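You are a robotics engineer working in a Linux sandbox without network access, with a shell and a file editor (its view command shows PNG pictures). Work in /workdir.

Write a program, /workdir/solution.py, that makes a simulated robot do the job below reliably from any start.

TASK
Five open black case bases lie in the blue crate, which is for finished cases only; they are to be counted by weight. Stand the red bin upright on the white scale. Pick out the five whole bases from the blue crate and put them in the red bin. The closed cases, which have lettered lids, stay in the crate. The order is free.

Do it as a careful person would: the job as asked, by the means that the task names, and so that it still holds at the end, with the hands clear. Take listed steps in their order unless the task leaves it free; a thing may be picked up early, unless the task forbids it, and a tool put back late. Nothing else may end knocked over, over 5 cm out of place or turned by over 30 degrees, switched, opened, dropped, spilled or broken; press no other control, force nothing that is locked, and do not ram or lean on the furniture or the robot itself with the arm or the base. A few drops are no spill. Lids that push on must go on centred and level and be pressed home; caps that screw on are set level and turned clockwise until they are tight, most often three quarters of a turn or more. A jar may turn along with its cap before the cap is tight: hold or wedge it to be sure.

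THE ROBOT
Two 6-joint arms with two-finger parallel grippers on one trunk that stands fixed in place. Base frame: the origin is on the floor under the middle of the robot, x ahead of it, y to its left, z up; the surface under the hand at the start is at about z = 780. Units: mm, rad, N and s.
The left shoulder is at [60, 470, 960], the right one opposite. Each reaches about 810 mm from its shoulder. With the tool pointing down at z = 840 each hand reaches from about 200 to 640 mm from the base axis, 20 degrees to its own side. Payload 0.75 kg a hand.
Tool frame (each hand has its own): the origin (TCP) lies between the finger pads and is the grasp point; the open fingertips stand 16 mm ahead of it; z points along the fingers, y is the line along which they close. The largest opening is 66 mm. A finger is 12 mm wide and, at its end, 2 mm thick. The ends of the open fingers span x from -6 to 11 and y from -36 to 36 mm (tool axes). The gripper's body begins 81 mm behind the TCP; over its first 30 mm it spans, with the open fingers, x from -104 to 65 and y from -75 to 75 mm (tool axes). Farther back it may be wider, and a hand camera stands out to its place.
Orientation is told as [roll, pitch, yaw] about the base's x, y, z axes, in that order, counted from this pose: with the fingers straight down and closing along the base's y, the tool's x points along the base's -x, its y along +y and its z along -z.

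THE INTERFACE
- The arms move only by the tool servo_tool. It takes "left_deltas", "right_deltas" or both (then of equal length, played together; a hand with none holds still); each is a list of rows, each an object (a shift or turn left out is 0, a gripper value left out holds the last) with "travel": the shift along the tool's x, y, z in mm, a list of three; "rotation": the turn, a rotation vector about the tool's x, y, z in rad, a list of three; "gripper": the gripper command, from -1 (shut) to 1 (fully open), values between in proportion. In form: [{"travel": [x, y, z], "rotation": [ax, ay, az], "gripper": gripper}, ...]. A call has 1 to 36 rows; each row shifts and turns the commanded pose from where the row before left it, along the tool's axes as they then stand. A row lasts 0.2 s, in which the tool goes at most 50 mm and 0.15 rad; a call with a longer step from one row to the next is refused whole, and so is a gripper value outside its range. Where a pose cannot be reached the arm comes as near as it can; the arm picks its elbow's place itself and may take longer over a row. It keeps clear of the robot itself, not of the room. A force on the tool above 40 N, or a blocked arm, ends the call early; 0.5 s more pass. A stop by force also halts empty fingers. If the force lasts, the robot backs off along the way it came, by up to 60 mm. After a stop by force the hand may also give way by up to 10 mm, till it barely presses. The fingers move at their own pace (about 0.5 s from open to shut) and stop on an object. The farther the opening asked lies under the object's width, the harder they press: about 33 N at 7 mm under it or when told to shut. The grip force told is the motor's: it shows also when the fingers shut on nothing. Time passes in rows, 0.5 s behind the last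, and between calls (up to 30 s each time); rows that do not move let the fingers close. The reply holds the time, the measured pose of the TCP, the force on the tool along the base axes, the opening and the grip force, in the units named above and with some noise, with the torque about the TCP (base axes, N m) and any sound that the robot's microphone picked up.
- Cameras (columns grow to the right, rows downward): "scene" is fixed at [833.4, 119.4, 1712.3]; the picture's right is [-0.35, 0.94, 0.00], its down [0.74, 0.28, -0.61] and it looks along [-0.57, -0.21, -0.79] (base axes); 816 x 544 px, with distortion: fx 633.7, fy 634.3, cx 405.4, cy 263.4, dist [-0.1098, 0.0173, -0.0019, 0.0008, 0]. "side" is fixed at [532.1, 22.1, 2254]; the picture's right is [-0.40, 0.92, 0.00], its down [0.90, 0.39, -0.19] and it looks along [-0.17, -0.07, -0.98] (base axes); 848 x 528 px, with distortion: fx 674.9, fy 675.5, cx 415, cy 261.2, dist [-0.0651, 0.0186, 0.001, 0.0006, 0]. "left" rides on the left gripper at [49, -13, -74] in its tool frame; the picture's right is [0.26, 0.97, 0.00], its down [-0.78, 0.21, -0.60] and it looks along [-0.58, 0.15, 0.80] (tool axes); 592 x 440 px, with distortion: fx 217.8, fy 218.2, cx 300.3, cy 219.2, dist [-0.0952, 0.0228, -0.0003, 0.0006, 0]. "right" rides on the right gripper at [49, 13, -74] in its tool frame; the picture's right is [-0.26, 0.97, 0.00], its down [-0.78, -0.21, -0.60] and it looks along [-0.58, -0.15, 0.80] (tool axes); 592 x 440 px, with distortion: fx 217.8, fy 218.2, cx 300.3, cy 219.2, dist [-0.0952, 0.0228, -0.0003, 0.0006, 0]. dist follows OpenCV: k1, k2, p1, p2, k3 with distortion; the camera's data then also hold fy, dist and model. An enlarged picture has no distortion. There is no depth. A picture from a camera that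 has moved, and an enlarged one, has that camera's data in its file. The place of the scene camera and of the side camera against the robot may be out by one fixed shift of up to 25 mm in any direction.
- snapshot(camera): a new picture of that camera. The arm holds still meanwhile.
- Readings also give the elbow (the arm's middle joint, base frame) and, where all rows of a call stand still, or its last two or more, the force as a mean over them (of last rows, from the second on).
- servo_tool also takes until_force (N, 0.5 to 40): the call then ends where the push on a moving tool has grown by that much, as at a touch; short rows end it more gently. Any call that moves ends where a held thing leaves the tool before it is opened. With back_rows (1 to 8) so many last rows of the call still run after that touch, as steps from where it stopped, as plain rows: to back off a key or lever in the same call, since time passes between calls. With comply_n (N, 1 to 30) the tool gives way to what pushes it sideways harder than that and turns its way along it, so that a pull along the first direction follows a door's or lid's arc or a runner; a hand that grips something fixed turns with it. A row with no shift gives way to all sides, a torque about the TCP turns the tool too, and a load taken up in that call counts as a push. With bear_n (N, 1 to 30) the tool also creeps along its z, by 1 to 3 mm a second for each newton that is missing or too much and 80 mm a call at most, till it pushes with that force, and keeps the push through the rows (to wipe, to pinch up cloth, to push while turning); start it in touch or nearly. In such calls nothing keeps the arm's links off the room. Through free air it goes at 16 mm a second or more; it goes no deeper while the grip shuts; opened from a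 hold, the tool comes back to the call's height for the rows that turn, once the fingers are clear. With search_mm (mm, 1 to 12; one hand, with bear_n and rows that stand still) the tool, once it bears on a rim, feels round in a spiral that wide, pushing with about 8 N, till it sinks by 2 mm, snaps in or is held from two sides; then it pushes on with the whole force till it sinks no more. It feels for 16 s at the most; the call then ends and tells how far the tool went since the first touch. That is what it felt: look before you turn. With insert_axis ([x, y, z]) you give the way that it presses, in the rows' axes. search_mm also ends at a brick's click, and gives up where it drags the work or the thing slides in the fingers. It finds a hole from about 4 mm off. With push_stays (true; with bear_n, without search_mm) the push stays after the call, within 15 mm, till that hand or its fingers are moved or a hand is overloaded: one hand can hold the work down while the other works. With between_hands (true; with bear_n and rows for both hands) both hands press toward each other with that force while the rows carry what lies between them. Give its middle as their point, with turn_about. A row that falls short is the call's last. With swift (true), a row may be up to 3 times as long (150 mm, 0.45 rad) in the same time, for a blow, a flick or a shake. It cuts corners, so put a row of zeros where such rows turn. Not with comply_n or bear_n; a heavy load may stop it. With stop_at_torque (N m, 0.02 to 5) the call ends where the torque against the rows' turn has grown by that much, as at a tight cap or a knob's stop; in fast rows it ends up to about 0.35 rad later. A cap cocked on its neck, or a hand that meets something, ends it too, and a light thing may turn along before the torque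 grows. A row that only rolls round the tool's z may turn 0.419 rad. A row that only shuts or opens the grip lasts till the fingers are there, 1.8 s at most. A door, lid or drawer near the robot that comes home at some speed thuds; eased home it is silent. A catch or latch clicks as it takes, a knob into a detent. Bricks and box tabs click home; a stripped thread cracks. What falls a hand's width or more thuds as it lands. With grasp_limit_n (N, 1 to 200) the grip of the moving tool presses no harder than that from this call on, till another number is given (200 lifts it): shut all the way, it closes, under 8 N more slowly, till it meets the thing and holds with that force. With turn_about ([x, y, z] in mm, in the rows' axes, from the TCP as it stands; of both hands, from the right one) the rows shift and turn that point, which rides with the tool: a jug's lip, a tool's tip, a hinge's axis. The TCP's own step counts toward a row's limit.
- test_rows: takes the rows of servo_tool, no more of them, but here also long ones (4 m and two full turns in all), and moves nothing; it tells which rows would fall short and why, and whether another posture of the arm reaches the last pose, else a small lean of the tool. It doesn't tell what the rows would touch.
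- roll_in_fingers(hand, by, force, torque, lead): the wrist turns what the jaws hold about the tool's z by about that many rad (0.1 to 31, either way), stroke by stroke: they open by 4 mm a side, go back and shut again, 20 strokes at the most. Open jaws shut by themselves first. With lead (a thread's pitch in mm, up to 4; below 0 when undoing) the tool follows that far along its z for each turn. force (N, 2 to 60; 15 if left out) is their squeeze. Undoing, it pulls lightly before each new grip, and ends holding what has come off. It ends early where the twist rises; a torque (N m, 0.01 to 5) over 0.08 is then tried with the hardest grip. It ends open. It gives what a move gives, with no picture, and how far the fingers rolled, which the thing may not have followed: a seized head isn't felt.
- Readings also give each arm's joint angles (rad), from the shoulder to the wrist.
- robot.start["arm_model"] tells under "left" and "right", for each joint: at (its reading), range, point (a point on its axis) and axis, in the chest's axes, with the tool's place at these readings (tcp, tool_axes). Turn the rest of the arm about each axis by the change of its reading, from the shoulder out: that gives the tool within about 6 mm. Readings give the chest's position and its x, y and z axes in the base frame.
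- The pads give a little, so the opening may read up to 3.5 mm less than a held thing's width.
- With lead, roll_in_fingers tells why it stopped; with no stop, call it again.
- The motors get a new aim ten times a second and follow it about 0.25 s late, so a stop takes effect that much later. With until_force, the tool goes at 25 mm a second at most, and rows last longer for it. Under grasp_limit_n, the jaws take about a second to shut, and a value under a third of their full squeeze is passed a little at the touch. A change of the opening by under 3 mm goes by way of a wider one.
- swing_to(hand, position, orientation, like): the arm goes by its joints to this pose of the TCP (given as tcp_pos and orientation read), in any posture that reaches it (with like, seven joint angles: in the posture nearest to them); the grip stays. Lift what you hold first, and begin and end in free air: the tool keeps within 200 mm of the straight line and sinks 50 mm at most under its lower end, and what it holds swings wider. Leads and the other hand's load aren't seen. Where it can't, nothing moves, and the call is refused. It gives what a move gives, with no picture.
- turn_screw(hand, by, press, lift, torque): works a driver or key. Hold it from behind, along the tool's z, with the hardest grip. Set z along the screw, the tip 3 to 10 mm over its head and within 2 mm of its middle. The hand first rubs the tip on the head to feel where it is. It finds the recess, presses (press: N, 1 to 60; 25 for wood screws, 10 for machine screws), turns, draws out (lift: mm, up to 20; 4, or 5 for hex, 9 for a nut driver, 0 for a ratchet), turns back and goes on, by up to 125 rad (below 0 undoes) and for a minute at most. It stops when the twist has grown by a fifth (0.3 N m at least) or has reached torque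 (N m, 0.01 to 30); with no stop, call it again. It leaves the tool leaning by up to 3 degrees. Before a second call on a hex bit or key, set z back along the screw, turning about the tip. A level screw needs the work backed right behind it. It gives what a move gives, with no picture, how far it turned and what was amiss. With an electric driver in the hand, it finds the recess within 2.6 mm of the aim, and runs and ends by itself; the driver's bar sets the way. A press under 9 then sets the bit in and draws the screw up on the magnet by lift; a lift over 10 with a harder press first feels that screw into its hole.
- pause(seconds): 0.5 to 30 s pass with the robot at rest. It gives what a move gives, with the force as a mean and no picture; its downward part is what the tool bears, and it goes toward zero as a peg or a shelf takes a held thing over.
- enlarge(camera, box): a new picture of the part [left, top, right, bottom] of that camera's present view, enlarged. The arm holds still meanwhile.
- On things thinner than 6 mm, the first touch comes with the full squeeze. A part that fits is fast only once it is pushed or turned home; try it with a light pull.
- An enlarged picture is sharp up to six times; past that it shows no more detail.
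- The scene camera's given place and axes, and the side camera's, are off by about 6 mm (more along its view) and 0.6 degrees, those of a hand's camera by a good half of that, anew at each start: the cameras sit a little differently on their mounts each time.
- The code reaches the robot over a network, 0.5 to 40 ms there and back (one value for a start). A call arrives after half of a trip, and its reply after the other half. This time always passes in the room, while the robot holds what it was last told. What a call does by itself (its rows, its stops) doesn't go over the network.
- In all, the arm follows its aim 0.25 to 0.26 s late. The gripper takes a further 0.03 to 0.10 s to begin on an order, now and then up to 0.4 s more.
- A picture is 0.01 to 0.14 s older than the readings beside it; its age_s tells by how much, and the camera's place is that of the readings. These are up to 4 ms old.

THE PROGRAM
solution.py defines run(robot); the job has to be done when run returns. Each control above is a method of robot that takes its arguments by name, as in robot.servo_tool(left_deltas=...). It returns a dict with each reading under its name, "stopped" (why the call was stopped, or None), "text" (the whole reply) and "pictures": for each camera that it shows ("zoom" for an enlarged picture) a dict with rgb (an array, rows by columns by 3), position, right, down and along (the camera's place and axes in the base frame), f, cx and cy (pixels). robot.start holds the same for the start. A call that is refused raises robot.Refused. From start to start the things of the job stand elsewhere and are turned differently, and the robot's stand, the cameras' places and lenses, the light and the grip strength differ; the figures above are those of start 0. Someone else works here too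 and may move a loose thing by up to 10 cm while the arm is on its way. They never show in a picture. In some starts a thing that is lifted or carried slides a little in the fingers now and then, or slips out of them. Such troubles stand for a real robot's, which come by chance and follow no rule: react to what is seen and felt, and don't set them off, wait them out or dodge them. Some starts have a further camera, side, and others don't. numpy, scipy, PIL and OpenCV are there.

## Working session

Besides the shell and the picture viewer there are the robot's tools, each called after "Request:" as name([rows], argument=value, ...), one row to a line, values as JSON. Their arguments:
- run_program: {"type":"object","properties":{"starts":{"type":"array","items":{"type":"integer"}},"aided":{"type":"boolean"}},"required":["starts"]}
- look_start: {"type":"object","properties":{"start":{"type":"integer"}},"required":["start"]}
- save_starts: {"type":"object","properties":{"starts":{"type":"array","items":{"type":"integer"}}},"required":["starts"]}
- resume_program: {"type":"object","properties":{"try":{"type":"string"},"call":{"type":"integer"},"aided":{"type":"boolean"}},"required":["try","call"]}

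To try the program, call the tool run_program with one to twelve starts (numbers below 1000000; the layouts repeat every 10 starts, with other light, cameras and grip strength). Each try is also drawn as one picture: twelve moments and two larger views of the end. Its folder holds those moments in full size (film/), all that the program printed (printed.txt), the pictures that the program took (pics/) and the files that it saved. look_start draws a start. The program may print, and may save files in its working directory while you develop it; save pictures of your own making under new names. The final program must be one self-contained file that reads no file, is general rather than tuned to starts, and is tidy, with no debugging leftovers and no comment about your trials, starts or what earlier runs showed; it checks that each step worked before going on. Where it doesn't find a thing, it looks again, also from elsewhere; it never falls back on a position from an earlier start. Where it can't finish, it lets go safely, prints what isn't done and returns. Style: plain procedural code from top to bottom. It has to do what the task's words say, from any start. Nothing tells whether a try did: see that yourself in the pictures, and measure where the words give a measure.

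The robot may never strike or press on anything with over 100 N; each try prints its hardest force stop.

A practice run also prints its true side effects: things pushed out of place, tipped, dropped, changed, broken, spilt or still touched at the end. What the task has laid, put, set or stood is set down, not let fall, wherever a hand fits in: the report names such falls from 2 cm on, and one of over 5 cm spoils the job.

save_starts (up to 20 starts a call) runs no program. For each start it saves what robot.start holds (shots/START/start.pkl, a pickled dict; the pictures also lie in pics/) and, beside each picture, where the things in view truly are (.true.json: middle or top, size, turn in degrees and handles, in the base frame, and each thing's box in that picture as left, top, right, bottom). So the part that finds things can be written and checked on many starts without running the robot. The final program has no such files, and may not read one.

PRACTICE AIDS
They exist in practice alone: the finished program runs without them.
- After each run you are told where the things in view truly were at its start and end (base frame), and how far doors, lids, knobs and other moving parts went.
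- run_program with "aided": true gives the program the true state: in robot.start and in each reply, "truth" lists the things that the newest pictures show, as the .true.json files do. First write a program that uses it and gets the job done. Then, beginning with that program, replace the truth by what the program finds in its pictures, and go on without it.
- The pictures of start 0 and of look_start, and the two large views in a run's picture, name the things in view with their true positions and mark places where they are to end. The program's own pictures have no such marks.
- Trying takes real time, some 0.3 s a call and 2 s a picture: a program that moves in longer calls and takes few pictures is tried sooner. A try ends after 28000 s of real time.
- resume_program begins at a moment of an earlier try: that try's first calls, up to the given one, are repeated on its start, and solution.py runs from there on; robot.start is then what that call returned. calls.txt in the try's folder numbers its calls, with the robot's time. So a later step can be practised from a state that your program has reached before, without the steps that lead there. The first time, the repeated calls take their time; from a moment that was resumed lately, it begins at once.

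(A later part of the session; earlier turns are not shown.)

Request:
run_program(starts=[0], aided=true)

```text
start 0: the program ran to its end; ended at 244 s after 141 calls; force stops 0; side effects: none; picture: runs/010_start0/film.png
truly, at the start (base frame, mm): parts bin middle [359.0, -397.0, 842.0], turned -23.0 degrees; scale pan top [320.0, -92.0, 798.0], turned 0.0 degrees; case base middle [425.0, 90.0, 803.0], turned 0.0 degrees; case base middle [290.0, 209.0, 803.0], turned 0.0 degrees; case base middle [295.0, 90.0, 803.0], turned 0.0 degrees; case base middle [426.0, 211.0, 828.0], turned 3.0 degrees; case base middle [292.0, 308.0, 804.0], turned 3.0 degrees; finished case crate middle [360.0, 200.0, 865.0], turned -90.0 degrees; scale middle [320.0, -110.0, 789.0], turned 0.0 degrees; scale tare button middle [375.0, -196.0, 799.0], slid to -0.0 (shut 0.0, open 2.0); ribbed case lid middle [416.0, 221.0, 806.0], turned 2.0 degrees; card case middle [416.0, 221.0, 803.0], turned 2.0 degrees; ribbed case lid middle [416.0, 314.0, 831.0], turned 1.0 degrees; card case middle [416.0, 314.0, 829.0], turned 1.0 degrees; ribbed case lid middle [417.0, 315.0, 806.0], turned -1.0 degrees; card case middle [416.0, 315.0, 804.0], turned -1.0 degrees
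truly, at the end (base frame, mm): parts bin middle [311.0, -89.0, 860.0], turned -90.0 degrees; scale pan top [320.0, -92.0, 798.0], turned 0.0 degrees; case base middle [271.0, -88.0, 813.0], turned 88.0 degrees; case base middle [290.0, 209.0, 803.0], turned 0.0 degrees; case base middle [294.0, 90.0, 803.0], turned 0.0 degrees; case base middle [426.0, 211.0, 828.0], turned 3.0 degrees; case base middle [291.0, 308.0, 805.0], turned 3.0 degrees; scale middle [320.0, -110.0, 789.0], turned 0.0 degrees; scale tare button middle [375.0, -196.0, 799.0], slid to -0.0 (shut 0.0, open 2.0); finished case crate middle [360.0, 200.0, 865.0], turned -90.0 degrees; ribbed case lid middle [416.0, 221.0, 806.0], turned 2.0 degrees; ribbed case lid middle [416.0, 314.0, 833.0], turned 1.0 degrees
truly, parts that move: scale tare button slides from 0 (shut) to 2 (open) mm: -0 at the start, -0 to -0 on the way, -0 at the end
. -9.] q3 1.23
  213 mv l move_base<run [ 227.   67. 1012.] d174 err [ 3.   1.5  7.4  0.2 -1.   0.1] F [  7. -14.   3.] q3 1.65
  215 mv l move_base<run [ 227. -103. 1002.] d172 err [-1.4  2.2 10.2 -0.8 -0.8  0.2] F [-7. 23. -7.] q3 0.74
  216 pic 40 left check_hold<move_base<run  | base 57/58 d[ 0.  -0.1 -0.   0.2  0.8  0.6] at[264.9 -85.4 990.2  -1.8 -10.7 -89. ]
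  219 mv l settle<move_base<run [ 227. -102. 1001.] d11 err [-0.2 -0.2  1.2 -0.1 -0.2  0.4] F [-10.  29. -10.] q3 0.72
  222 mv l settle<move_base<run [ 228. -105.  946.] d57 err [ 1.1 -0.5 -1.4 -0.   0.4 -0.2] F [-9. 31. -8.] q3 0.72
  224 mv l settle<move_base<run [ 229. -106.  902.] d42 err [-0.8 -0.6  1.4 -0.1 -0.3 -0.1] F [-8. 25. -3.] q3 0.74
  225 mv l settle<move_base<run [ 229. -106.  868.] d36 err [-0.1 -0.  -0.2  0.4  0.  -0.1] F [-8. 22. -1.] q3 0.78
  227 mv l settle<move_base<run [ 230. -107.  847.] d20 err [ 1.3 -1.6  4.7 -0.9 -0.4 -0.2] F [ 1. -7.  6.] q3 0.80
  228 mv l settle<move_base<run [ 230. -107.  847.] d5 err [-0.5  1.2 -3.9  0.2  0.2  0.1] F [-8. 23. -1.] q3 0.80
  228 mv l settle<move_base<run [ 230. -107.  847.] d4 err [ 0.  -0.  -1.4  0.5  0.3 -0. ] F [-10.  30.  -1.] q3 0.77
  230 mv l settle<move_base<run [ 231. -106.  836.] d10 err [ 0.2 -2.   4.4 -0.4 -0.5 -0.1] F [ 2. -7.  6.] q3 0.79
  230 mv l settle<move_base<run [ 231. -106.  836.] d5 err [-0.9  0.7 -1.5  0.1  0.1 -0. ] F [-2.  6.  4.] q3 0.81
  232 open left 20.0 20.6 0.1
  234 mv l move_base<run [ 229. -106.  868.] d33 err [ -0.3   6.2 -29.7   2.5   1.4   0.3] F [-2.  4. -9.] q3 0.81
  236 mv l move_base<run [ 229. -106.  902.] d65 err [ 0.3  0.7  0.1 -0.  -0.   0.2] F [ -0.   3. -10.] q3 0.74
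  238 mv l move_base<run [ 228. -105.  946.] d43 err [-0.2 -1.1  1.6  0.1 -0.2 -0.1] F [  4. -11.  -4.] q3 0.70
  239 mv l move_base<run [ 227. -102. 1001.] d54 err [-3.  -0.7  3.6 -0.4 -0.5 -0.3] F [  5. -20.   1.] q3 0.73
  241 open left 66 65.7 0.2
  243 mv l aim<look_into_bin<run [ 255.  -46. 1044.] d74 err [-0.6 -0.   1.4 -0.4  0.1 -0. ] F [ 1. -4. -4.] q3 0.77
  244 pic 41 left sight<look_into_bin<run  | crate 65/77 d[-0.2  1.1 -0.2  0.1  0.   0.1] | scale NO 12/54 | bin NO 87/191
Traceback (most recent call last):
  File "solution.py", line 1100, in w_run
    try: old(robot)
         ~~~^^^^^^^
  File "solution.py", line 1021, in run
    goal = look_into_bin(level)
  File "solution.py", line 950, in look_into_bin
    raise Trouble('the bin is not where it was')
<run_path>.Trouble: the bin is not where it was
```

```bash
cd /workdir && cut -c1-230 runs/010_start0/printed.txt | head -118
```

```text
    2 mv l aim<park<run [ 230.  290. 1100.] d171 err [ 4.3 -4.7  0.4 -0.1  0.  -0.2] F [ 7. -9.  6.] q3 1.77
    4 mv r aim<park<run [ 230. -290. 1100.] d197 err [ 1.   3.2  1.   0.3 -0.1  0. ] F [ 8. 10.  7.] q3 1.78
    4 pic 1 scene find_in<find<run  | crate 484/526 d[ 7.7  1.7  8.8  0.3 -0.1 -0.4]
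    4 pic 2 scene find_in<find<run  | scale 133/133 d[-2.4 -1.4 -0.6  0.  -0.1 -0.2]
    4 pic 3 scene find_in<find<run  | bin 364/413 d[ 3.3  2.1  5.1 -0.2 -0.3 -0.6] at[ 337.2 -379.8  780.4   -0.    -0.   -23.1]
   12 mv r aim<survey_scale<run [ 276. -153. 1100.] d141 err [-2.7 -7.4  0.8  0.1 -0.1 -0.4] F [ -9. -13. -10.] q3 1.35
   13 pic 4 right sight<survey_scale<run  | crate 322/353 d[ 18.5 -18.3 -14.6  -1.6  -0.3   0.9] | scale 180/180 d[ 21.2 -21.3  -8.6  -1.5  -0.3   0.9] | bin 145/198 d[31.5 -7.1  0.5 -1.3 -0.9  1.1] at[ 350.9 -386.9  780.6   -0.  
   16 pic 5 right sight_fingers<survey_scale<run  | right 164/175 mount [ 0.6 -2.8  0.2]
   20 mv r aim<survey_scale<run [ 307. -164. 1079.] d53 err [-1.4  3.   3.3  0.1 -0.2  0.8] F [0. 2. 6.] q3 1.34
   21 pic 6 right survey_scale<run  | crate NO 15/16 | scale 180/180 d[ 0.6  3.4  1.4  0.6  0.  -0.3] | bin 294/336 d[-3.9  2.3 -2.5  0.5  0.3 -0.3] at[ 350.6 -389.2  780.2   -0.    -0.   -22.5]
   26 pic 7 right sight_fingers<survey_scale<run  | right 170/177 mount [ 0.4 -3.1  0.4]
   26 pic 8 scene confirm<place_bin<run  | bin 353/413 d[-0.7  0.1 -0.2  0.2 -0.1 -0.5] at[ 350.7 -389.5  780.     0.1   -0.1  -22.9]
   26 pic 9 side confirm<place_bin<run  | bin 266/392 d[-13.4   1.5   6.4   0.1   0.3   0. ] at[ 350.4 -389.1  780.2    0.2   -0.   -22.9]
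   28 open right 66 65.9 0.0
   32 mv r aim<grip_bin<stand_bin [ 350. -389. 1120.] d234 err [ 4.5  2.4 -9.   0.3  1.1 -0.5] F [ 7.  3. -1.] q3 1.57
   34 pic 10 right find_in<grip_bin<stand_bin  | bin 164/179 d[ 2.3 -2.5  2.9  0.2 -0.2  0.3] at[ 350.8 -391.   780.5    0.    -0.   -22.2]
   36 mv r aim<grip_bin<stand_bin [ 420. -410.  999.] d130 err [-2.3 -2.1 13.6  0.4 -1.2 -0.2] F [3. 1. 7.] q3 1.71
   38 pic 11 right sight<grip_bin<stand_bin  | crate 162/186 d[ 2.9  0.6  1.4  0.  -0.1  0.1] | scale NO 3/16 | bin 96/102 d[ 2.6  0.3  0.3  0.1 -0.1 -0.1] at[ 351.  -394.   780.2   -0.    -0.   -22.2]
   41 mv r settle<grip_bin<stand_bin [ 420. -413.  937.] d74 err [ 1.3 -0.3 -1.   0.2 -0.7  0.1] F [3. 0. 7.] q3 1.86
   43 pic 12 right sight<grip_bin<stand_bin  | bin 64/68 d[ 0.6 -0.9 -0.5 -0.   0.1  0.1] at[ 351.1 -394.5  779.8   -0.     0.1  -22.1]
   45 open right 40 40.0 0.0
   47 mv r settle<grip_bin<stand_bin [ 420. -414.  889.] d46 err [ 2.1  0.6  3.9  0.1 -0.1 -0.1] F [ 2. -0.  7.] q3 1.93
   48 mv r settle<grip_bin<stand_bin [ 420. -414.  889.] d4 err [-0.  -0.7 -0.7 -0.3  0.   0.2] F [ 4. -1.  7.] q3 1.94
   50 open right 0 2.7 33.1
   51 mv r settle<carry_bin<stand_bin [ 419. -414.  924.] d37 err [ -5.7  -0.9 -16.8  -0.3   2.4  -0.2] F [ -1.   0. -13.] q3 1.90
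   52 mv r settle<carry_bin<stand_bin [ 419. -414.  924.] d18 err [-0.9 -0.1 -2.1 -0.1  0.2  0.1] F [  0.  -2. -12.] q3 1.88
   53 pic 13 scene confirm<carry_bin<stand_bin  | bin 309/413 d[ 1.6  5.  -2.9  1.4 -2.6 -0.8] at[ 352.5 -390.7  813.     0.7   -2.7  -22.9]
   53 pic 14 side confirm<carry_bin<stand_bin  | bin 203/383 d[ 0.2  0.4  1.3  0.2 -0.2 -0.2] at[ 352.6 -390.7  813.1    0.8   -3.   -23.1]
   57 mv r settle<carry_bin<stand_bin [ 417. -315.  922.] d98 err [ 3.3 -1.9 12.4  0.1 -2.4  0.1] F [-16.  -7.  -8.] q3 1.73
   58 mv r settle<carry_bin<stand_bin [ 417. -315.  922.] d13 err [ 0.1  0.8  1.7 -0.3 -0.   0.1] F [-16.  -7.  -8.] q3 1.72
   59 pic 15 scene confirm<carry_bin<stand_bin  | bin 251/409 d[ 0.6  0.8  0.5 -0.3  0.2  0.2] at[ 345.5 -293.2  819.2   -0.5    0.3  -21.7]
   59 pic 16 side confirm<carry_bin<stand_bin  | bin 162/391 d[-0.3 -0.5 -1.2  0.2 -0.1 -0.1] at[ 345.2 -293.4  818.5   -0.3    0.3  -21.8]
   64 mv r settle<carry_bin<stand_bin [ 353. -368.  923.] d84 err [-0.7  2.4 -6.4 -0.3  1.4  0.8] F [16.  6. -3.] q3 2.07
   64 mv r settle<carry_bin<stand_bin [ 353. -368.  923.] d7 err [ 0.1 -0.5 -0.3  0.2  0.1 -0.2] F [14.  6. -4.] q3 2.08
   65 pic 17 scene confirm<carry_bin<stand_bin  | bin 269/408 d[ 0.6 -1.5  0.8 -1.1 -1.7  0.7] at[ 343.9 -295.5  818.    -2.1   -0.4  -89.2]
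   65 pic 18 side confirm<carry_bin<stand_bin  | bin 200/410 d[-0.4  1.8  2.4  0.8  0.2 -0. ] at[ 345.1 -295.   819.2   -1.5   -0.9  -89.1]
   70 mv r settle<carry_bin<stand_bin [ 309. -186.  919.] d188 err [-0.3 -4.1  4.8 -0.4 -1.1 -0.1] F [-11. -12.  -6.] q3 1.88
   70 mv r settle<carry_bin<stand_bin [ 309. -186.  919.] d6 err [-0.6 -0.3 -0.7 -0.4 -0.1 -0.1] F [-12. -11.  -4.] q3 1.87
   71 pic 19 scene confirm<carry_bin<stand_bin  | bin 247/412 d[-3.   2.1 -0.  -0.1  1.2  0. ] at[ 304.3 -106.9  816.     0.7    0.7  -89.6]
   71 pic 20 side confirm<carry_bin<stand_bin  | bin 198/410 d[0.  1.7 1.  0.9 0.  0.2] at[ 305.8 -106.9  817.7    1.3    0.1  -89.4]
   74 mv r settle<carry_bin<stand_bin [ 307. -162.  912.] d25 err [ 1.8 -0.   0.7  0.5 -0.1  0.3] F [-11. -13.  -7.] q3 1.80
   75 pic 21 scene confirm<carry_bin<stand_bin  | bin 203/275 d[-0.6  0.8  0.6 -0.2 -0.2  0.1] at[304.5 -83.  811.2   0.2   0.4 -89.1]
   75 pic 22 side confirm<carry_bin<stand_bin  | bin 182/381 d[ 1.1 -0.  -1.3  0.5 -0.1  0.1] at[304.4 -83.7 810.8   0.5  -0.  -89. ]
   77 mv r settle<stand_bin<place_bin [ 306. -163.  908.] d6 err [ 2.6  2.8  4.   0.3 -0.5 -0.2] F [-1. -2.  0.] q3 1.79
   78 mv r settle<stand_bin<place_bin [ 306. -163.  908.] d6 err [ 0.9  1.6  1.   0.1 -0.1 -0.4] F [1. 2. 2.] q3 1.80
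   79 mv r settle<stand_bin<place_bin [ 306. -163.  908.] d2 err [-0.7 -0.4 -1.7 -0.1  0.1  0.2] F [5. 5. 6.] q3 1.81
   80 mv r settle<stand_bin<place_bin [ 306. -163.  908.] d2 err [-0.7 -0.5 -1.6 -0.2  0.1  0.2] F [-0. -1.  1.] q3 1.81
   81 mv r stand_bin<place_bin<run [ 306. -163.  897.] d9 err [ 0.1  2.2  9.1  0.8 -0.   0.2] F [ 2.  4. 17.] q3 1.81
   83 open right 30 29.9 0.0
   85 mv r rise<let_go_of_bin<place_bin [ 306. -161.  995.] d89 err [ -1.   -3.1 -20.8  -1.9   1.8  -0.1] F [ -1.  -1. -10.] q3 1.66
   86 mv r rise<aim<park [ 305. -164.  995.] d21 err [-0.4 -0.7 -1.4 -0.   0.   0.1] F [ -1.   0. -11.] q3 1.61
   88 mv r aim<park<place_bin [ 230. -290. 1100.] d181 err [-1.   2.4  6.6  1.6 -0.9 -0.1] F [ 7. 10.  7.] q3 1.77
   88 pic 23 scene confirm<place_bin<run  | bin 227/267 d[ 0.7  1.2  0.   0.1 -0.   0. ] at[302.6 -82.  804.3   0.1  -0.1 -89.3]
   88 pic 24 side confirm<place_bin<run  | bin 237/439 d[ 0.2 -0.4 -0.7  0.3  0.4 -0.2] at[302.3 -82.2 803.6   0.5  -0.  -89.5]
   90 mv r aim<park<place_bin [ 230. -290. 1100.] d7 err [-1.5 -1.8  4.5  0.6 -0.7 -0.1] F [4. 6. 6.] q3 1.78
   94 mv l aim<run [ 315.  133. 1091.] d177 err [-2.6  3.1 -0.7  0.1 -0.1  0.6] F [-9. 14. -9.] q3 1.18
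   95 pic 25 left sight<run  | crate 130/142 d[  4.9  -4.  -13.9   0.6   0.9  -0.1] | scale NO 0/14 | bin 92/95 d[  4.6   3.2 -17.7  -1.    0.5  -0.1] at[302.6 -83.1 802.4   0.3   0.  -89.5]
   99 pic 26 left sight_fingers<run  | left NO 46/177
  103 mv l aim<survey_crate [ 287.  159. 1102.] d25 err [ 1.7 -0.9  1.6 -0.1 -0.1 -0.3] F [-6.  9. -6.] q3 1.16
  104 pic 27 left sight<survey_crate  | crate 216/216 d[ 8.2  0.1  2.4 -0.2 -1.1  0.6] | scale NO 0/14 | bin NO 0/0
  116 mv l aim<survey_crate [ 407.  246. 1102.] d150 err [-1.7  1.4 -6.9  1.   1.2  0.3] F [-8.  4. -8.] q3 1.25
  117 pic 29 left sight<survey_crate  | crate 136/136 d[-0.2 -4.8  2.4 -0.3  0.  -0.2] | scale NO 0/0 | bin 22/22 d[ 4.6 -1.5  3.4  0.  -0.3 -0.2] at[304.  -83.9 801.7   0.2  -0.  -89.7]
  134 mv l aim<survey_crate [ 401.  166. 1103.] d85 err [-0.3 -0.1  4.1 -0.7 -1.1  0.2] F [-18.  18. -15.] q3 0.78
  135 pic 31 left sight<survey_crate  | crate 198/200 d[-0.2  0.  -0.8 -0.   0.4  0.2] | scale NO 0/0 | bin 110/114 d[-0.   0.7 -1.5 -0.4  0.1  0.2] at[304.4 -84.3 801.    0.3   0.  -89.8]
  146 mv l aim<survey_crate [ 291.  245. 1102.] d135 err [ 3.8 -2.4 -2.4  0.9  0.8 -0.3] F [ 10. -10.   8.] q3 1.61
  148 pic 33 left sight<survey_crate  | crate 130/130 d[-1.2 -1.2  1.  -0.1  0.1 -0.2] | scale NO 0/0 | bin 106/106 d[ 0.7 -2.3  1.5 -0.2 -0.  -0.3] at[304.3 -83.8 801.1   0.2   0.2 -89.8]
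  152 survey base [  65.8 -110.1    7.7    1.4   -0.6    0.3]
  152 survey base [-76.    9.8   9.5  -1.3  -0.6   0.6]
  152 survey base [ -62.2 -109.6    9.8    1.5    1.1   -0.2]
  152 survey base [66.6 10.  33.1  0.3 -0.1  3. ]
  152 survey base [-61.9 111.   12.3   2.6  -0.7   3.6]
  152 survey lid [ 58.5 116.1  37.2   6.2   1.3   1.7]
  162 open left 66 66.0 0.0
  167 mv l aim<look_into_bin<run [ 258.  -44. 1046.] d296 err [-2.8  0.9  5.6 -0.1 -0.7 -0.3] F [ -9.  27. -12.] q3 0.73
  168 pic 35 left sight<look_into_bin<run  | crate 77/84 d[-1.3  2.1 -0.9  0.3  0.1  0.1] | scale NO 2/54 | bin 121/189 d[ 2.  -3.8 -2.9 -0.   0.5  0. ] at[301.8 -87.1 800.3   0.2   0.1 -90. ]
  168 CHOOSE 1.0 [  65.2 -110.8    7.6    0.9    2.1 -179.6] grasp [ 20. -37.   7.] [ 0. -8. -0.]
  181 mv l aim<grip_base<move_base [434. 103. 995.] d238 err [-0.6 -0.6 -2.2 -0.5  0.5  0.4] F [-22.  20.  -9.] q3 0.74
  182 mv l aim<grip_base<move_base [434. 103. 945.] d47 err [ 2.4 -0.   4.1 -0.4 -0.4  0.1] F [ 5. -4.  6.] q3 0.81
  184 pic 36 left sight<grip_base<move_base  | crate 98/98 d[-0.  -0.6  1.5 -0.1  0.   0.1]
  186 pic 37 fit_base grip_base<move_base<run (array([-0.5, -0.6,  0.7,  0.5, -0. , -0.2]), array([ 417. ,   91.9,  790. ,    0.9,    1.1, -179.9]), np.float64(0.84), np.False_)
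  188 open left 20.0 20.0 0.1
  189 mv l grip_base<move_base<run [396. 129. 893.] d70 err [  0.5   2.5 -15.2   1.4   1.    0.1] F [ 16. -16.  -2.] q3 1.27
  191 mv l settle<grip_base<move_base [396. 129. 841.] d37 err [ 1.7 -3.6 17.3 -1.5 -1.2 -0.4] F [ 4. -5.  4.] q3 1.34
  192 mv l settle<grip_base<move_base [396. 129. 841.] d18 err [-0.3 -1.2  1.  -0.3 -0.3  0.2] F [-0.  2.  4.] q3 1.35
  193 pic 38 left grip_base<move_base<run  | base 122/123 d[-1.6  0.5  2.2  0.   0.   0.1] at[ 417.4   91.9  790.7    0.7    1.3 -179.9]
  194 mv l settle<grip_base<move_base [397. 128. 836.] d5 err [-2.4  0.1  0.1 -0.   0.  -0. ] F [-2.  3.  4.] q3 1.35
  195 mv l settle<grip_base<move_base [397. 128. 836.] d2 err [-1.3  0.3 -2.7  0.3  0.2 -0. ] F [-15.  13.   0.] q3 1.35
  196 mv l settle<grip_base<move_base [397. 128. 836.] d3 err [ 0.5  0.5 -1.7  0.3  0.2 -0. ] F [-14.  12.  -1.] q3 1.34
  197 mv l settle<grip_base<move_base [397. 128. 836.] d2 err [ 1.   0.1 -1.5  0.1  0.  -0.1] F [ 2. -2.  2.] q3 1.34
  198 mv l settle<grip_base<move_base [397. 128. 814.] d21 err [ 3.4 -2.   6.8 -0.6 -0.7  0. ] F [ 3. -5.  6.] q3 1.35
  199 mv l settle<grip_base<move_base [397. 128. 814.] d8 err [ 0.1 -0.2  0.1 -0.4 -0.  -0.1] F [ 4. -3.  6.] q3 1.36
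  200 SOUND ['heard: pop']
  200 open left 0 0.8 33.0
  202 mv l grip_base<move_base<run [396. 128. 869.] d55 err [ -6.3   5.5 -23.    1.9   2.2   0.1] F [-2.  2. -8.] q3 1.33
  204 pic 39 left check_hold<move_base<run  | base 56/58 d[-0.   0.2 -0.1 -1.2  1.2  0.9] at[ 410.8   97.6  821.4   -0.7    6.1 -178.7]
  207 mv l move_base<run [ 373.  165. 1000.] d158 err [-0.6 -2.2  0.5 -0.2 -0.2 -0.1] F [-1.  2. -9.] q3 1.23
  213 mv l move_base<run [ 227.   67. 1012.] d174 err [ 3.   1.5  7.4  0.2 -1.   0.1] F [  7. -14.   3.] q3 1.65
  215 mv l move_base<run [ 227. -103. 1002.] d172 err [-1.4  2.2 10.2 -0.8 -0.8  0.2] F [-7. 23. -7.] q3 0.74
  216 pic 40 left check_hold<move_base<run  | base 57/58 d[ 0.  -0.1 -0.   0.2  0.8  0.6] at[264.9 -85.4 990.2  -1.8 -10.7 -89. ]
  219 mv l settle<move_base<run [ 227. -102. 1001.] d11 err [-0.2 -0.2  1.2 -0.1 -0.2  0.4] F [-10.  29. -10.] q3 0.72
  222 mv l settle<move_base<run [ 228. -105.  946.] d57 err [ 1.1 -0.5 -1.4 -0.   0.4 -0.2] F [-9. 31. -8.] q3 0.72
  224 mv l settle<move_base<run [ 229. -106.  902.] d42 err [-0.8 -0.6  1.4 -0.1 -0.3 -0.1] F [-8. 25. -3.] q3 0.74
  225 mv l settle<move_base<run [ 229. -106.  868.] d36 err [-0.1 -0.  -0.2  0.4  0.  -0.1] F [-8. 22. -1.] q3 0.78
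  227 mv l settle<move_base<run [ 230. -107.  847.] d20 err [ 1.3 -1.6  4.7 -0.9 -0.4 -0.2] F [ 1. -7.  6.] q3 0.80
  228 mv l settle<move_base<run [ 230. -107.  847.] d5 err [-0.5  1.2 -3.9  0.2  0.2  0.1] F [-8. 23. -1.] q3 0.80
  228 mv l settle<move_base<run [ 230. -107.  847.] d4 err [ 0.  -0.  -1.4  0.5  0.3 -0. ] F [-10.  30.  -1.] q3 0.77
  230 mv l settle<move_base<run [ 231. -106.  836.] d10 err [ 0.2 -2.   4.4 -0.4 -0.5 -0.1] F [ 2. -7.  6.] q3 0.79
  230 mv l settle<move_base<run [ 231. -106.  836.] d5 err [-0.9  0.7 -1.5  0.1  0.1 -0. ] F [-2.  6.  4.] q3 0.81
  232 open left 20.0 20.6 0.1
  234 mv l move_base<run [ 229. -106.  868.] d33 err [ -0.3   6.2 -29.7   2.5   1.4   0.3] F [-2.  4. -9.] q3 0.81
  236 mv l move_base<run [ 229. -106.  902.] d65 err [ 0.3  0.7  0.1 -0.  -0.   0.2] F [ -0.   3. -10.] q3 0.74
  238 mv l move_base<run [ 228. -105.  946.] d43 err [-0.2 -1.1  1.6  0.1 -0.2 -0.1] F [  4. -11.  -4.] q3 0.70
  239 mv l move_base<run [ 227. -102. 1001.] d54 err [-3.  -0.7  3.6 -0.4 -0.5 -0.3] F [  5. -20.   1.] q3 0.73
  241 open left 66 65.7 0.2
  243 mv l aim<look_into_bin<run [ 255.  -46. 1044.] d74 err [-0.6 -0.   1.4 -0.4  0.1 -0. ] F [ 1. -4. -4.] q3 0.77
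  244 pic 41 left sight<look_into_bin<run  | crate 65/77 d[-0.2  1.1 -0.2  0.1  0.   0.1] | scale NO 12/54 | bin NO 87/191
Traceback (most recent call last):
  File "solution.py", line 1100, in w_run
```

View /workdir/runs/010_start0/film.png

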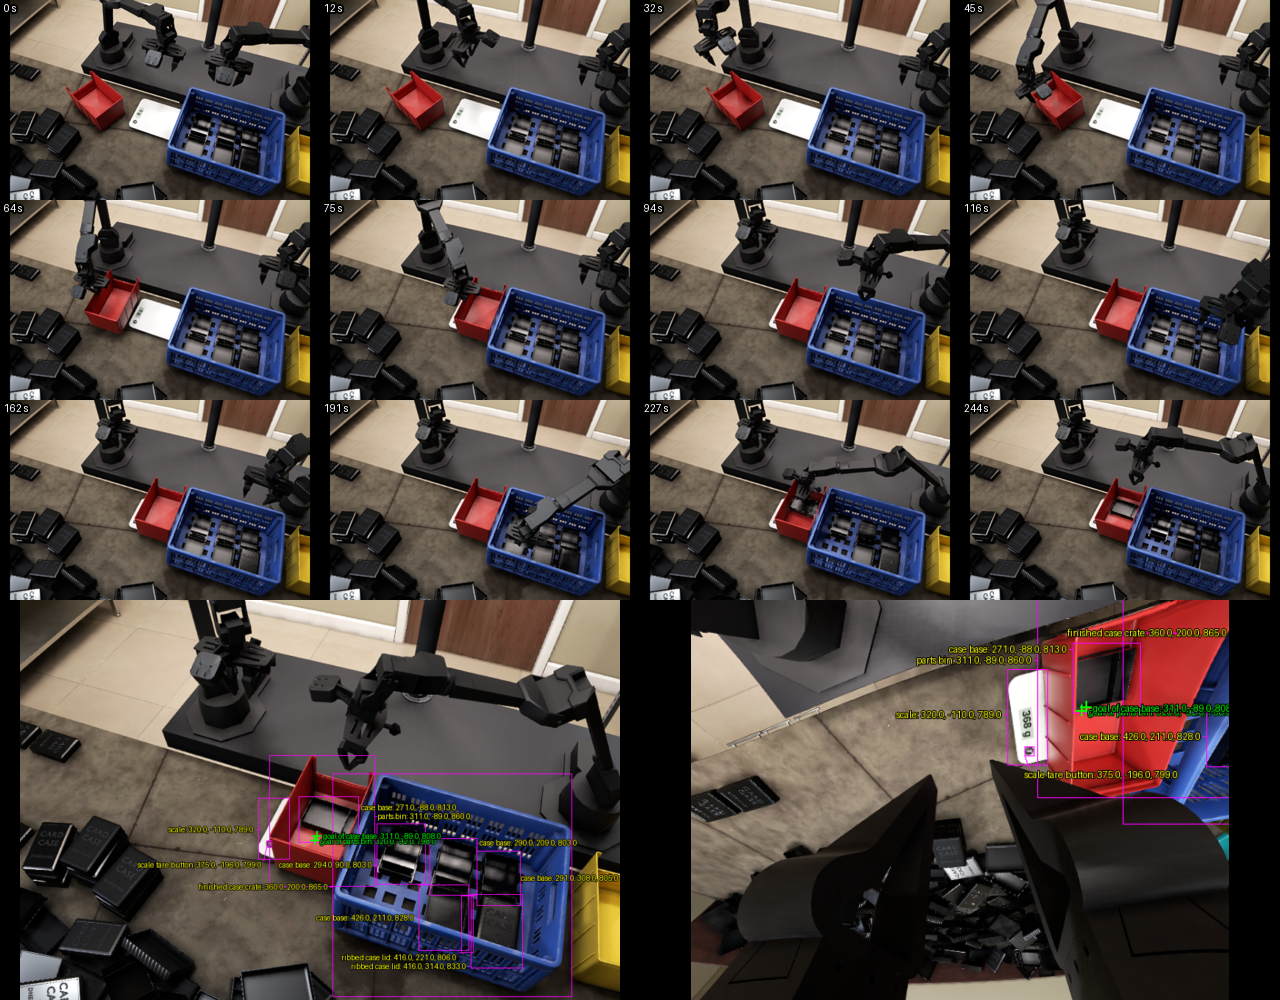

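```bash
cd /workdir && cat build.sh && wc -l src/*.py dbg.py && cat src/a_geometry.py src/b_model.py
```

```text
#!/bin/bash
cd /workdir; cat src/[a-z]_*.py > sol.py; if [ -n "$1" ]; then cat sol.py "$@" > solution.py; else cp sol.py solution.py; fi
  151 src/a_geometry.py
  128 src/b_model.py
  193 src/c_vision.py
   55 src/d_bases.py
  112 src/e_moves.py
   99 src/f_plan.py
  288 src/g_task.py
   75 dbg.py
 1101 total
"""Stand the red bin on the scale and move the five open case bases from the crate into it.

Lengths are in mm, angles in rad, poses are 4x4 matrices in the base frame.  The arms' readings
are some degrees off, so every picture also corrects a model of their errors, and all moves are
made with the corrected poses.
"""
import itertools

import cv2
import numpy as np
from scipy.ndimage import map_coordinates
from scipy.optimize import minimize
from scipy.spatial import ConvexHull
from scipy.spatial.transform import Rotation

TABLE = 780.0
SAFE = TABLE + 215
REACH = 588.0
PINCH_OPENING, PINCH_HEIGHT = 20.0, 7.0
JOINTS = [0, 1, 3, 4, 5, 6]
DOWN = np.diag([-1.0, 1.0, -1.0])
S = {}


class Trouble(Exception):
    """A step that could not be done."""


# ---------------------------------------------------------------- geometry

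def frame(position=(0, 0, 0), turn=(0, 0, 0)):
    T = np.eye(4)
    T[:3, :3] = cv2.Rodrigues(np.array(turn, float))[0]
    T[:3, 3] = position
    return T


def flat(x, y, z, yaw):
    return frame((x, y, z), (0, 0, yaw))


def inverse(T):
    return np.linalg.inv(T)


def carry(T, points):
    return np.asarray(points, float) @ T[:3, :3].T + T[:3, 3]


def turn_of(T):
    return Rotation.from_matrix(T[:3, :3]).as_rotvec()


def yaw_of(T):
    return np.arctan2(T[1, 0] - T[0, 1], T[0, 0] + T[1, 1])


def tilt_of(T):
    return np.arccos(np.clip(T[2, 2], -1, 1))


def wrap(angle):
    return (angle + np.pi) % (2 * np.pi) - np.pi


def corners(xs, ys, zs):
    return np.array(list(itertools.product(xs, ys, zs)), float)


def ring(half_x, half_y, z, radius, steps=2):
    """The corner points of a level rectangle with rounded corners."""
    arc = np.linspace(0, np.pi / 2, steps)
    quarter = np.c_[half_x - radius * (1 - np.cos(arc)), half_y - radius * (1 - np.sin(arc)), np.full(steps, z)]
    return np.concatenate([quarter * sign for sign in corners((1, -1), (1, -1), (1,))])


def solid(*points):
    """The convex hull of the points: its corners, its planes, and its edges with their two planes."""
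    points = np.concatenate(points)
    hull = ConvexHull(points)
    planes, plane_of = np.unique(hull.equations.round(5) + 0.0, axis=0, return_inverse=True)
    plane_of = plane_of.ravel()
    edges = [[*np.delete(hull.simplices[i], k), plane_of[i], plane_of[j]]
             for i, near in enumerate(hull.neighbors) for k, j in enumerate(near) if plane_of[i] < plane_of[j]]
    return {'points': points, 'planes': planes, 'edges': np.array(edges)}


def along_edges(part, edges, spacing):
    """Evenly spread points on these edges of a solid, with the edges' directions."""
    points, ways = [np.zeros((0, 3))], [np.zeros((0, 3))]
    for a, b in part['points'][edges[:, :2]]:
        length = np.linalg.norm(b - a)
        count = max(1, round(length / spacing))
        points.append(a + np.outer((np.arange(count) + 0.5) / count, b - a))
        ways.append(np.tile((b - a) / length, (count, 1)))
    return np.concatenate(points), np.concatenate(ways)


def first_hit(parts, eye, points):
    """At what share of the way from the eye to each point the ray first meets one of the solids."""
    first = np.full(len(points), np.inf)
    for part in parts:
        slope = (points - eye) @ part['planes'][:, :3].T + 1e-9
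        share = -(part['planes'] @ [*eye, 1]) / slope
        enter = np.where(slope < 0, share, 0).max(1)
        leave = np.where(slope > 0, share, np.inf).min(1)
        first = np.where(enter < leave, np.minimum(first, enter), first)
    return first


def gaps(parts, points):
    """Each point's distance from the nearest of the solids; below zero inside one."""
    return np.min([(points @ part['planes'][:, :3].T + part['planes'][:, 3]).max(1) for part in parts], axis=0)


# ---------------------------------------------------------------- shapes, each about the middle of its underside

CRATE_FLOOR, CRATE_TOP = 12.0, 170.0
SCALE_TOP = 18.0
PAN, TARE = np.array([0, 18, SCALE_TOP]), np.array([55, -86, SCALE_TOP])
BIN_FLOOR, BIN_TOP, STACK = 9.0, 125.0, -35.0
BASE_HEIGHT = 22.0
RIM = np.array([59.5, 37.0])

CRATE_HULL = np.r_[ring(149, 198.5, 0, 9), ring(151.3, 200.7, 168, 9)]
SHAPES = {
    'crate': [solid(corners((-140, 140), (-190, 190), (0, CRATE_FLOOR)))]
    + [solid(CRATE_HULL[sign * CRATE_HULL[:, 0] > 0], corners((sign * 138,), (-189, 189), (0, 168))) for sign in (1, -1)]
    + [solid(CRATE_HULL[sign * CRATE_HULL[:, 1] > 0], corners((-139, 139), (sign * 188,), (0, 168))) for sign in (1, -1)],
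    'scale': [solid(ring(84.3, 108.9, 17.2, 18.5, 4), ring(84.3, 108.9, 13, 18.5, 4))],
    # The bin's low front is at its -y end.
    'bin': [solid(corners((-71, 71), (-111, 112.5), (0, 6))),
            solid(corners((-71, 71), (-111, -108), (0,)), corners((-69, 69), (-116.5, -113.5), (69,))),
            solid(corners((-71, 71), (109.5, 112.5), (0,)), corners((-75, 75), (112, 117), (127,)))]
    + [solid(corners((sign * 67, sign * 71), (-111, 112.5), (0,)), corners((sign * 67, sign * 75), (-117.7, 117), (127,)))
       for sign in (1, -1)],
    'base': [solid(corners((-62.5, 62.5), (-40, 40), (0,)), corners((-60, 60), (-37.5, 37.5), (BASE_HEIGHT,)))],
}


def finger_shape(opening):
    """The wedges of the two fingers, in the tool frame."""
    wedge = np.r_[corners((-2.2, 7.8), (0, 1.55), (16,)), corners((-21.5, 22.3), (4.5, 22.7), (-47,))]
    return [solid((wedge + [0, opening / 2, 0]) * [1, sign, 1]) for sign in (1, -1)]


def knuckle_shape(opening):
    """The thick upper parts of the two fingers, in the tool frame."""
    return [solid((corners((-24, 26), (2, 55), (-42, -60)) + [0, opening / 2, 0]) * [1, sign, 1]) for sign in (1, -1)]


# ---------------------------------------------------------------- what is known: arms' errors and things' poses

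def begin(robot):
    """Set up the estimate: a vector of small errors with its covariance."""
    arm = [0.03] * 6 + [0.001, 0.002, 0.003, 0.01, 0.015, 0.001] + [0.003] * 6 + [3.0, 3.0, 5.0] + [0.005] * 3
    fixed = [12.0] * 3 + [0.008] * 3
    spreads = {'left': arm, 'right': arm, 'scene': fixed, 'side': fixed, **{thing: [1.0] * 6 for thing in SHAPES}}
    ends = np.cumsum([len(spread) for spread in spreads.values()])
    S.clear()
    S.update(robot=robot, places={}, arms={}, mounts={}, errors=np.zeros(ends[-1]),
             covariance=np.diag(np.concatenate(list(spreads.values())) ** 2),
             slots={name: np.arange(end - len(spread), end) for (name, spread), end in zip(spreads.items(), ends)})
    take_readings(robot.start)
    for hand in ('left', 'right'):
        S['mounts'][hand] = inverse(S['arms'][hand]['tool']) @ given_place(robot.start['pictures'][hand])


def given_place(picture):
    T = frame(picture['position'])
    T[:3, :3] = Rotation.from_matrix(np.c_[picture['right'], picture['down'], picture['along']]).as_matrix()
    return T


def turn_joints(arm, angles):
    """The arm as it stands when its joints have turned on by these angles."""
    T = np.eye(4)
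    axes, points = [], []
    for axis, point, angle in zip(arm['axes'], arm['points'], angles):
        axes.append(T[:3, :3] @ axis)
        points.append(carry(T, point))
        step = frame(point, axis * angle)
        step[:3, 3] -= step[:3, :3] @ point
        T = T @ step
    return {'axes': np.array(axes), 'points': np.array(points), 'tool': T @ arm['tool'], 'angles': arm['angles'] + angles}


def take_readings(reply):
    """Note where the arms read now. The small part of their errors that depends on the posture fades as they move."""
    S['reply'] = reply
    for hand in ('left', 'right'):
        model = S['robot'].start['arm_model'][hand]
        axes = np.array(model['axis'])[JOINTS]
        home = {'axes': axes / np.linalg.norm(axes, axis=1)[:, None], 'tool': np.eye(4), 'angles': np.array(model['at'])[JOINTS],
                'points': np.array(model['point'])[JOINTS] + reply['chest position']}
        arm = turn_joints(home, np.array(reply[hand + '_joint angles'])[JOINTS] - home['angles'])
        arm['tool'] = frame(reply[hand + '_tcp_pos'])
        arm['tool'][:3, :3] = Rotation.from_euler('xyz', reply[hand + '_orientation']).as_matrix() @ DOWN
        kept = np.exp(-np.linalg.norm(arm['angles'] - S['arms'].get(hand, arm)['angles']) / 0.6)
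        local = S['slots'][hand][12:18]
        S['errors'][local] *= kept
        S['covariance'][local] *= kept
        S['covariance'][:, local] *= kept
        S['covariance'][local, local] += 0.003 ** 2 * (1 - kept ** 2)
        S['arms'][hand] = arm


def joint_errors(hand, arm, errors):
    """By how much the joints differ from their readings: an offset, a sag under the links' weight and a local part."""
    at = arm['points']
    weights = np.array([7.7, 3.1, 4.0, 1.2, 5.9]) / 1000
    centres = np.array([0.3 * at[1] + 0.7 * at[2], (at[2] + at[3]) / 2, 0.4 * at[3] + 0.6 * at[4], (at[4] + at[5]) / 2,
                        carry(arm['tool'], (-24, 0, -95))])
    levers = np.array([weights[max(0, j - 1):] @ (centres[max(0, j - 1):] - at[j]) for j in range(6)])
    torques = levers[:, 0] * arm['axes'][:, 1] - levers[:, 1] * arm['axes'][:, 0]
    own = errors[S['slots'][hand]]
    return own[:6] + (own[6:12] + [0, 0.003, 0.003, 0, 0, 0]) * torques + own[12:18]


def pose(name, errors=None):
    """The best estimate of the true pose of a hand's tool or of a thing."""
    errors = S['errors'] if errors is None else errors
    if name in S['arms']:
        return turn_joints(S['arms'][name], joint_errors(name, S['arms'][name], errors))['tool']
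    own = errors[S['slots'][name]]
    holder, place = S['places'][name]
    return (pose(holder, errors) @ place if holder else place) @ frame(own[:3], own[3:])


def camera_pose(picture, errors=None):
    errors = S['errors'] if errors is None else errors
    camera = picture['camera']
    own = errors[S['slots'][camera][-6:]]
    place = pose(camera, errors) @ S['mounts'][camera] if camera in S['arms'] else given_place(picture)
    return place @ frame(own[:3], own[3:])


def suppose(thing, T, shift, yaw, lift=1.0, tilt=0.002, holder=None):
    """Take the thing to be at T give or take so much, riding with the holder if there is one."""
    slot = S['slots'][thing]
    S['places'][thing] = (holder, inverse(pose(holder)) @ T if holder else T)
    S['errors'][slot] = 0
    S['covariance'][slot] = 0
    S['covariance'][:, slot] = 0
    S['covariance'][slot, slot] = np.array([shift, shift, lift, tilt, tilt, yaw]) ** 2


def project(picture, view, points):
    """The pixels of points, given the pose of their frame in the camera's frame."""
    seen = carry(view, points)
    return seen[:, :2] / np.maximum(seen[:, 2:], 1.0) * picture['f'] + [picture['cx'], picture['cy']]


def view_of(picture, name, errors=None):
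    return inverse(camera_pose(picture, errors)) @ pose(name, errors)


def fit_marks(picture, marks, prior, tolerance):
    """Correct the estimate so that the things' edge points fall on the lines where the picture shows them."""
    names = {picture['camera'], *marks} | {S['places'][name][0] for name in marks if name in S['places']} - {None}
    active = np.concatenate([S['slots'][name] for name in sorted(names)])
    noise = np.concatenate([mark['noise'] for mark in marks.values()])
    stiffness = np.linalg.inv(prior['covariance'])

    def misses(errors):
        return np.concatenate([((project(picture, view_of(picture, name, errors), mark['points']) - mark['pixels'])
                                * mark['normals']).sum(1) for name, mark in marks.items()])

    miss = misses(S['errors'])
    slopes = np.zeros((len(miss), len(S['errors'])))
    for index in active:
        slopes[:, index] = (misses(S['errors'] + 1e-5 * (np.arange(len(S['errors'])) == index)) - miss) / 1e-5
    for _ in range(4):
        weights = 1 / (1 + (miss / tolerance) ** 2) / noise ** 2
        S['covariance'] = np.linalg.inv(stiffness + slopes.T @ (weights[:, None] * slopes))
        S['errors'] = S['errors'] - S['covariance'] @ (slopes.T @ (weights * miss) + stiffness @ (S['errors'] - prior['errors']))
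        miss = misses(S['errors'])
```

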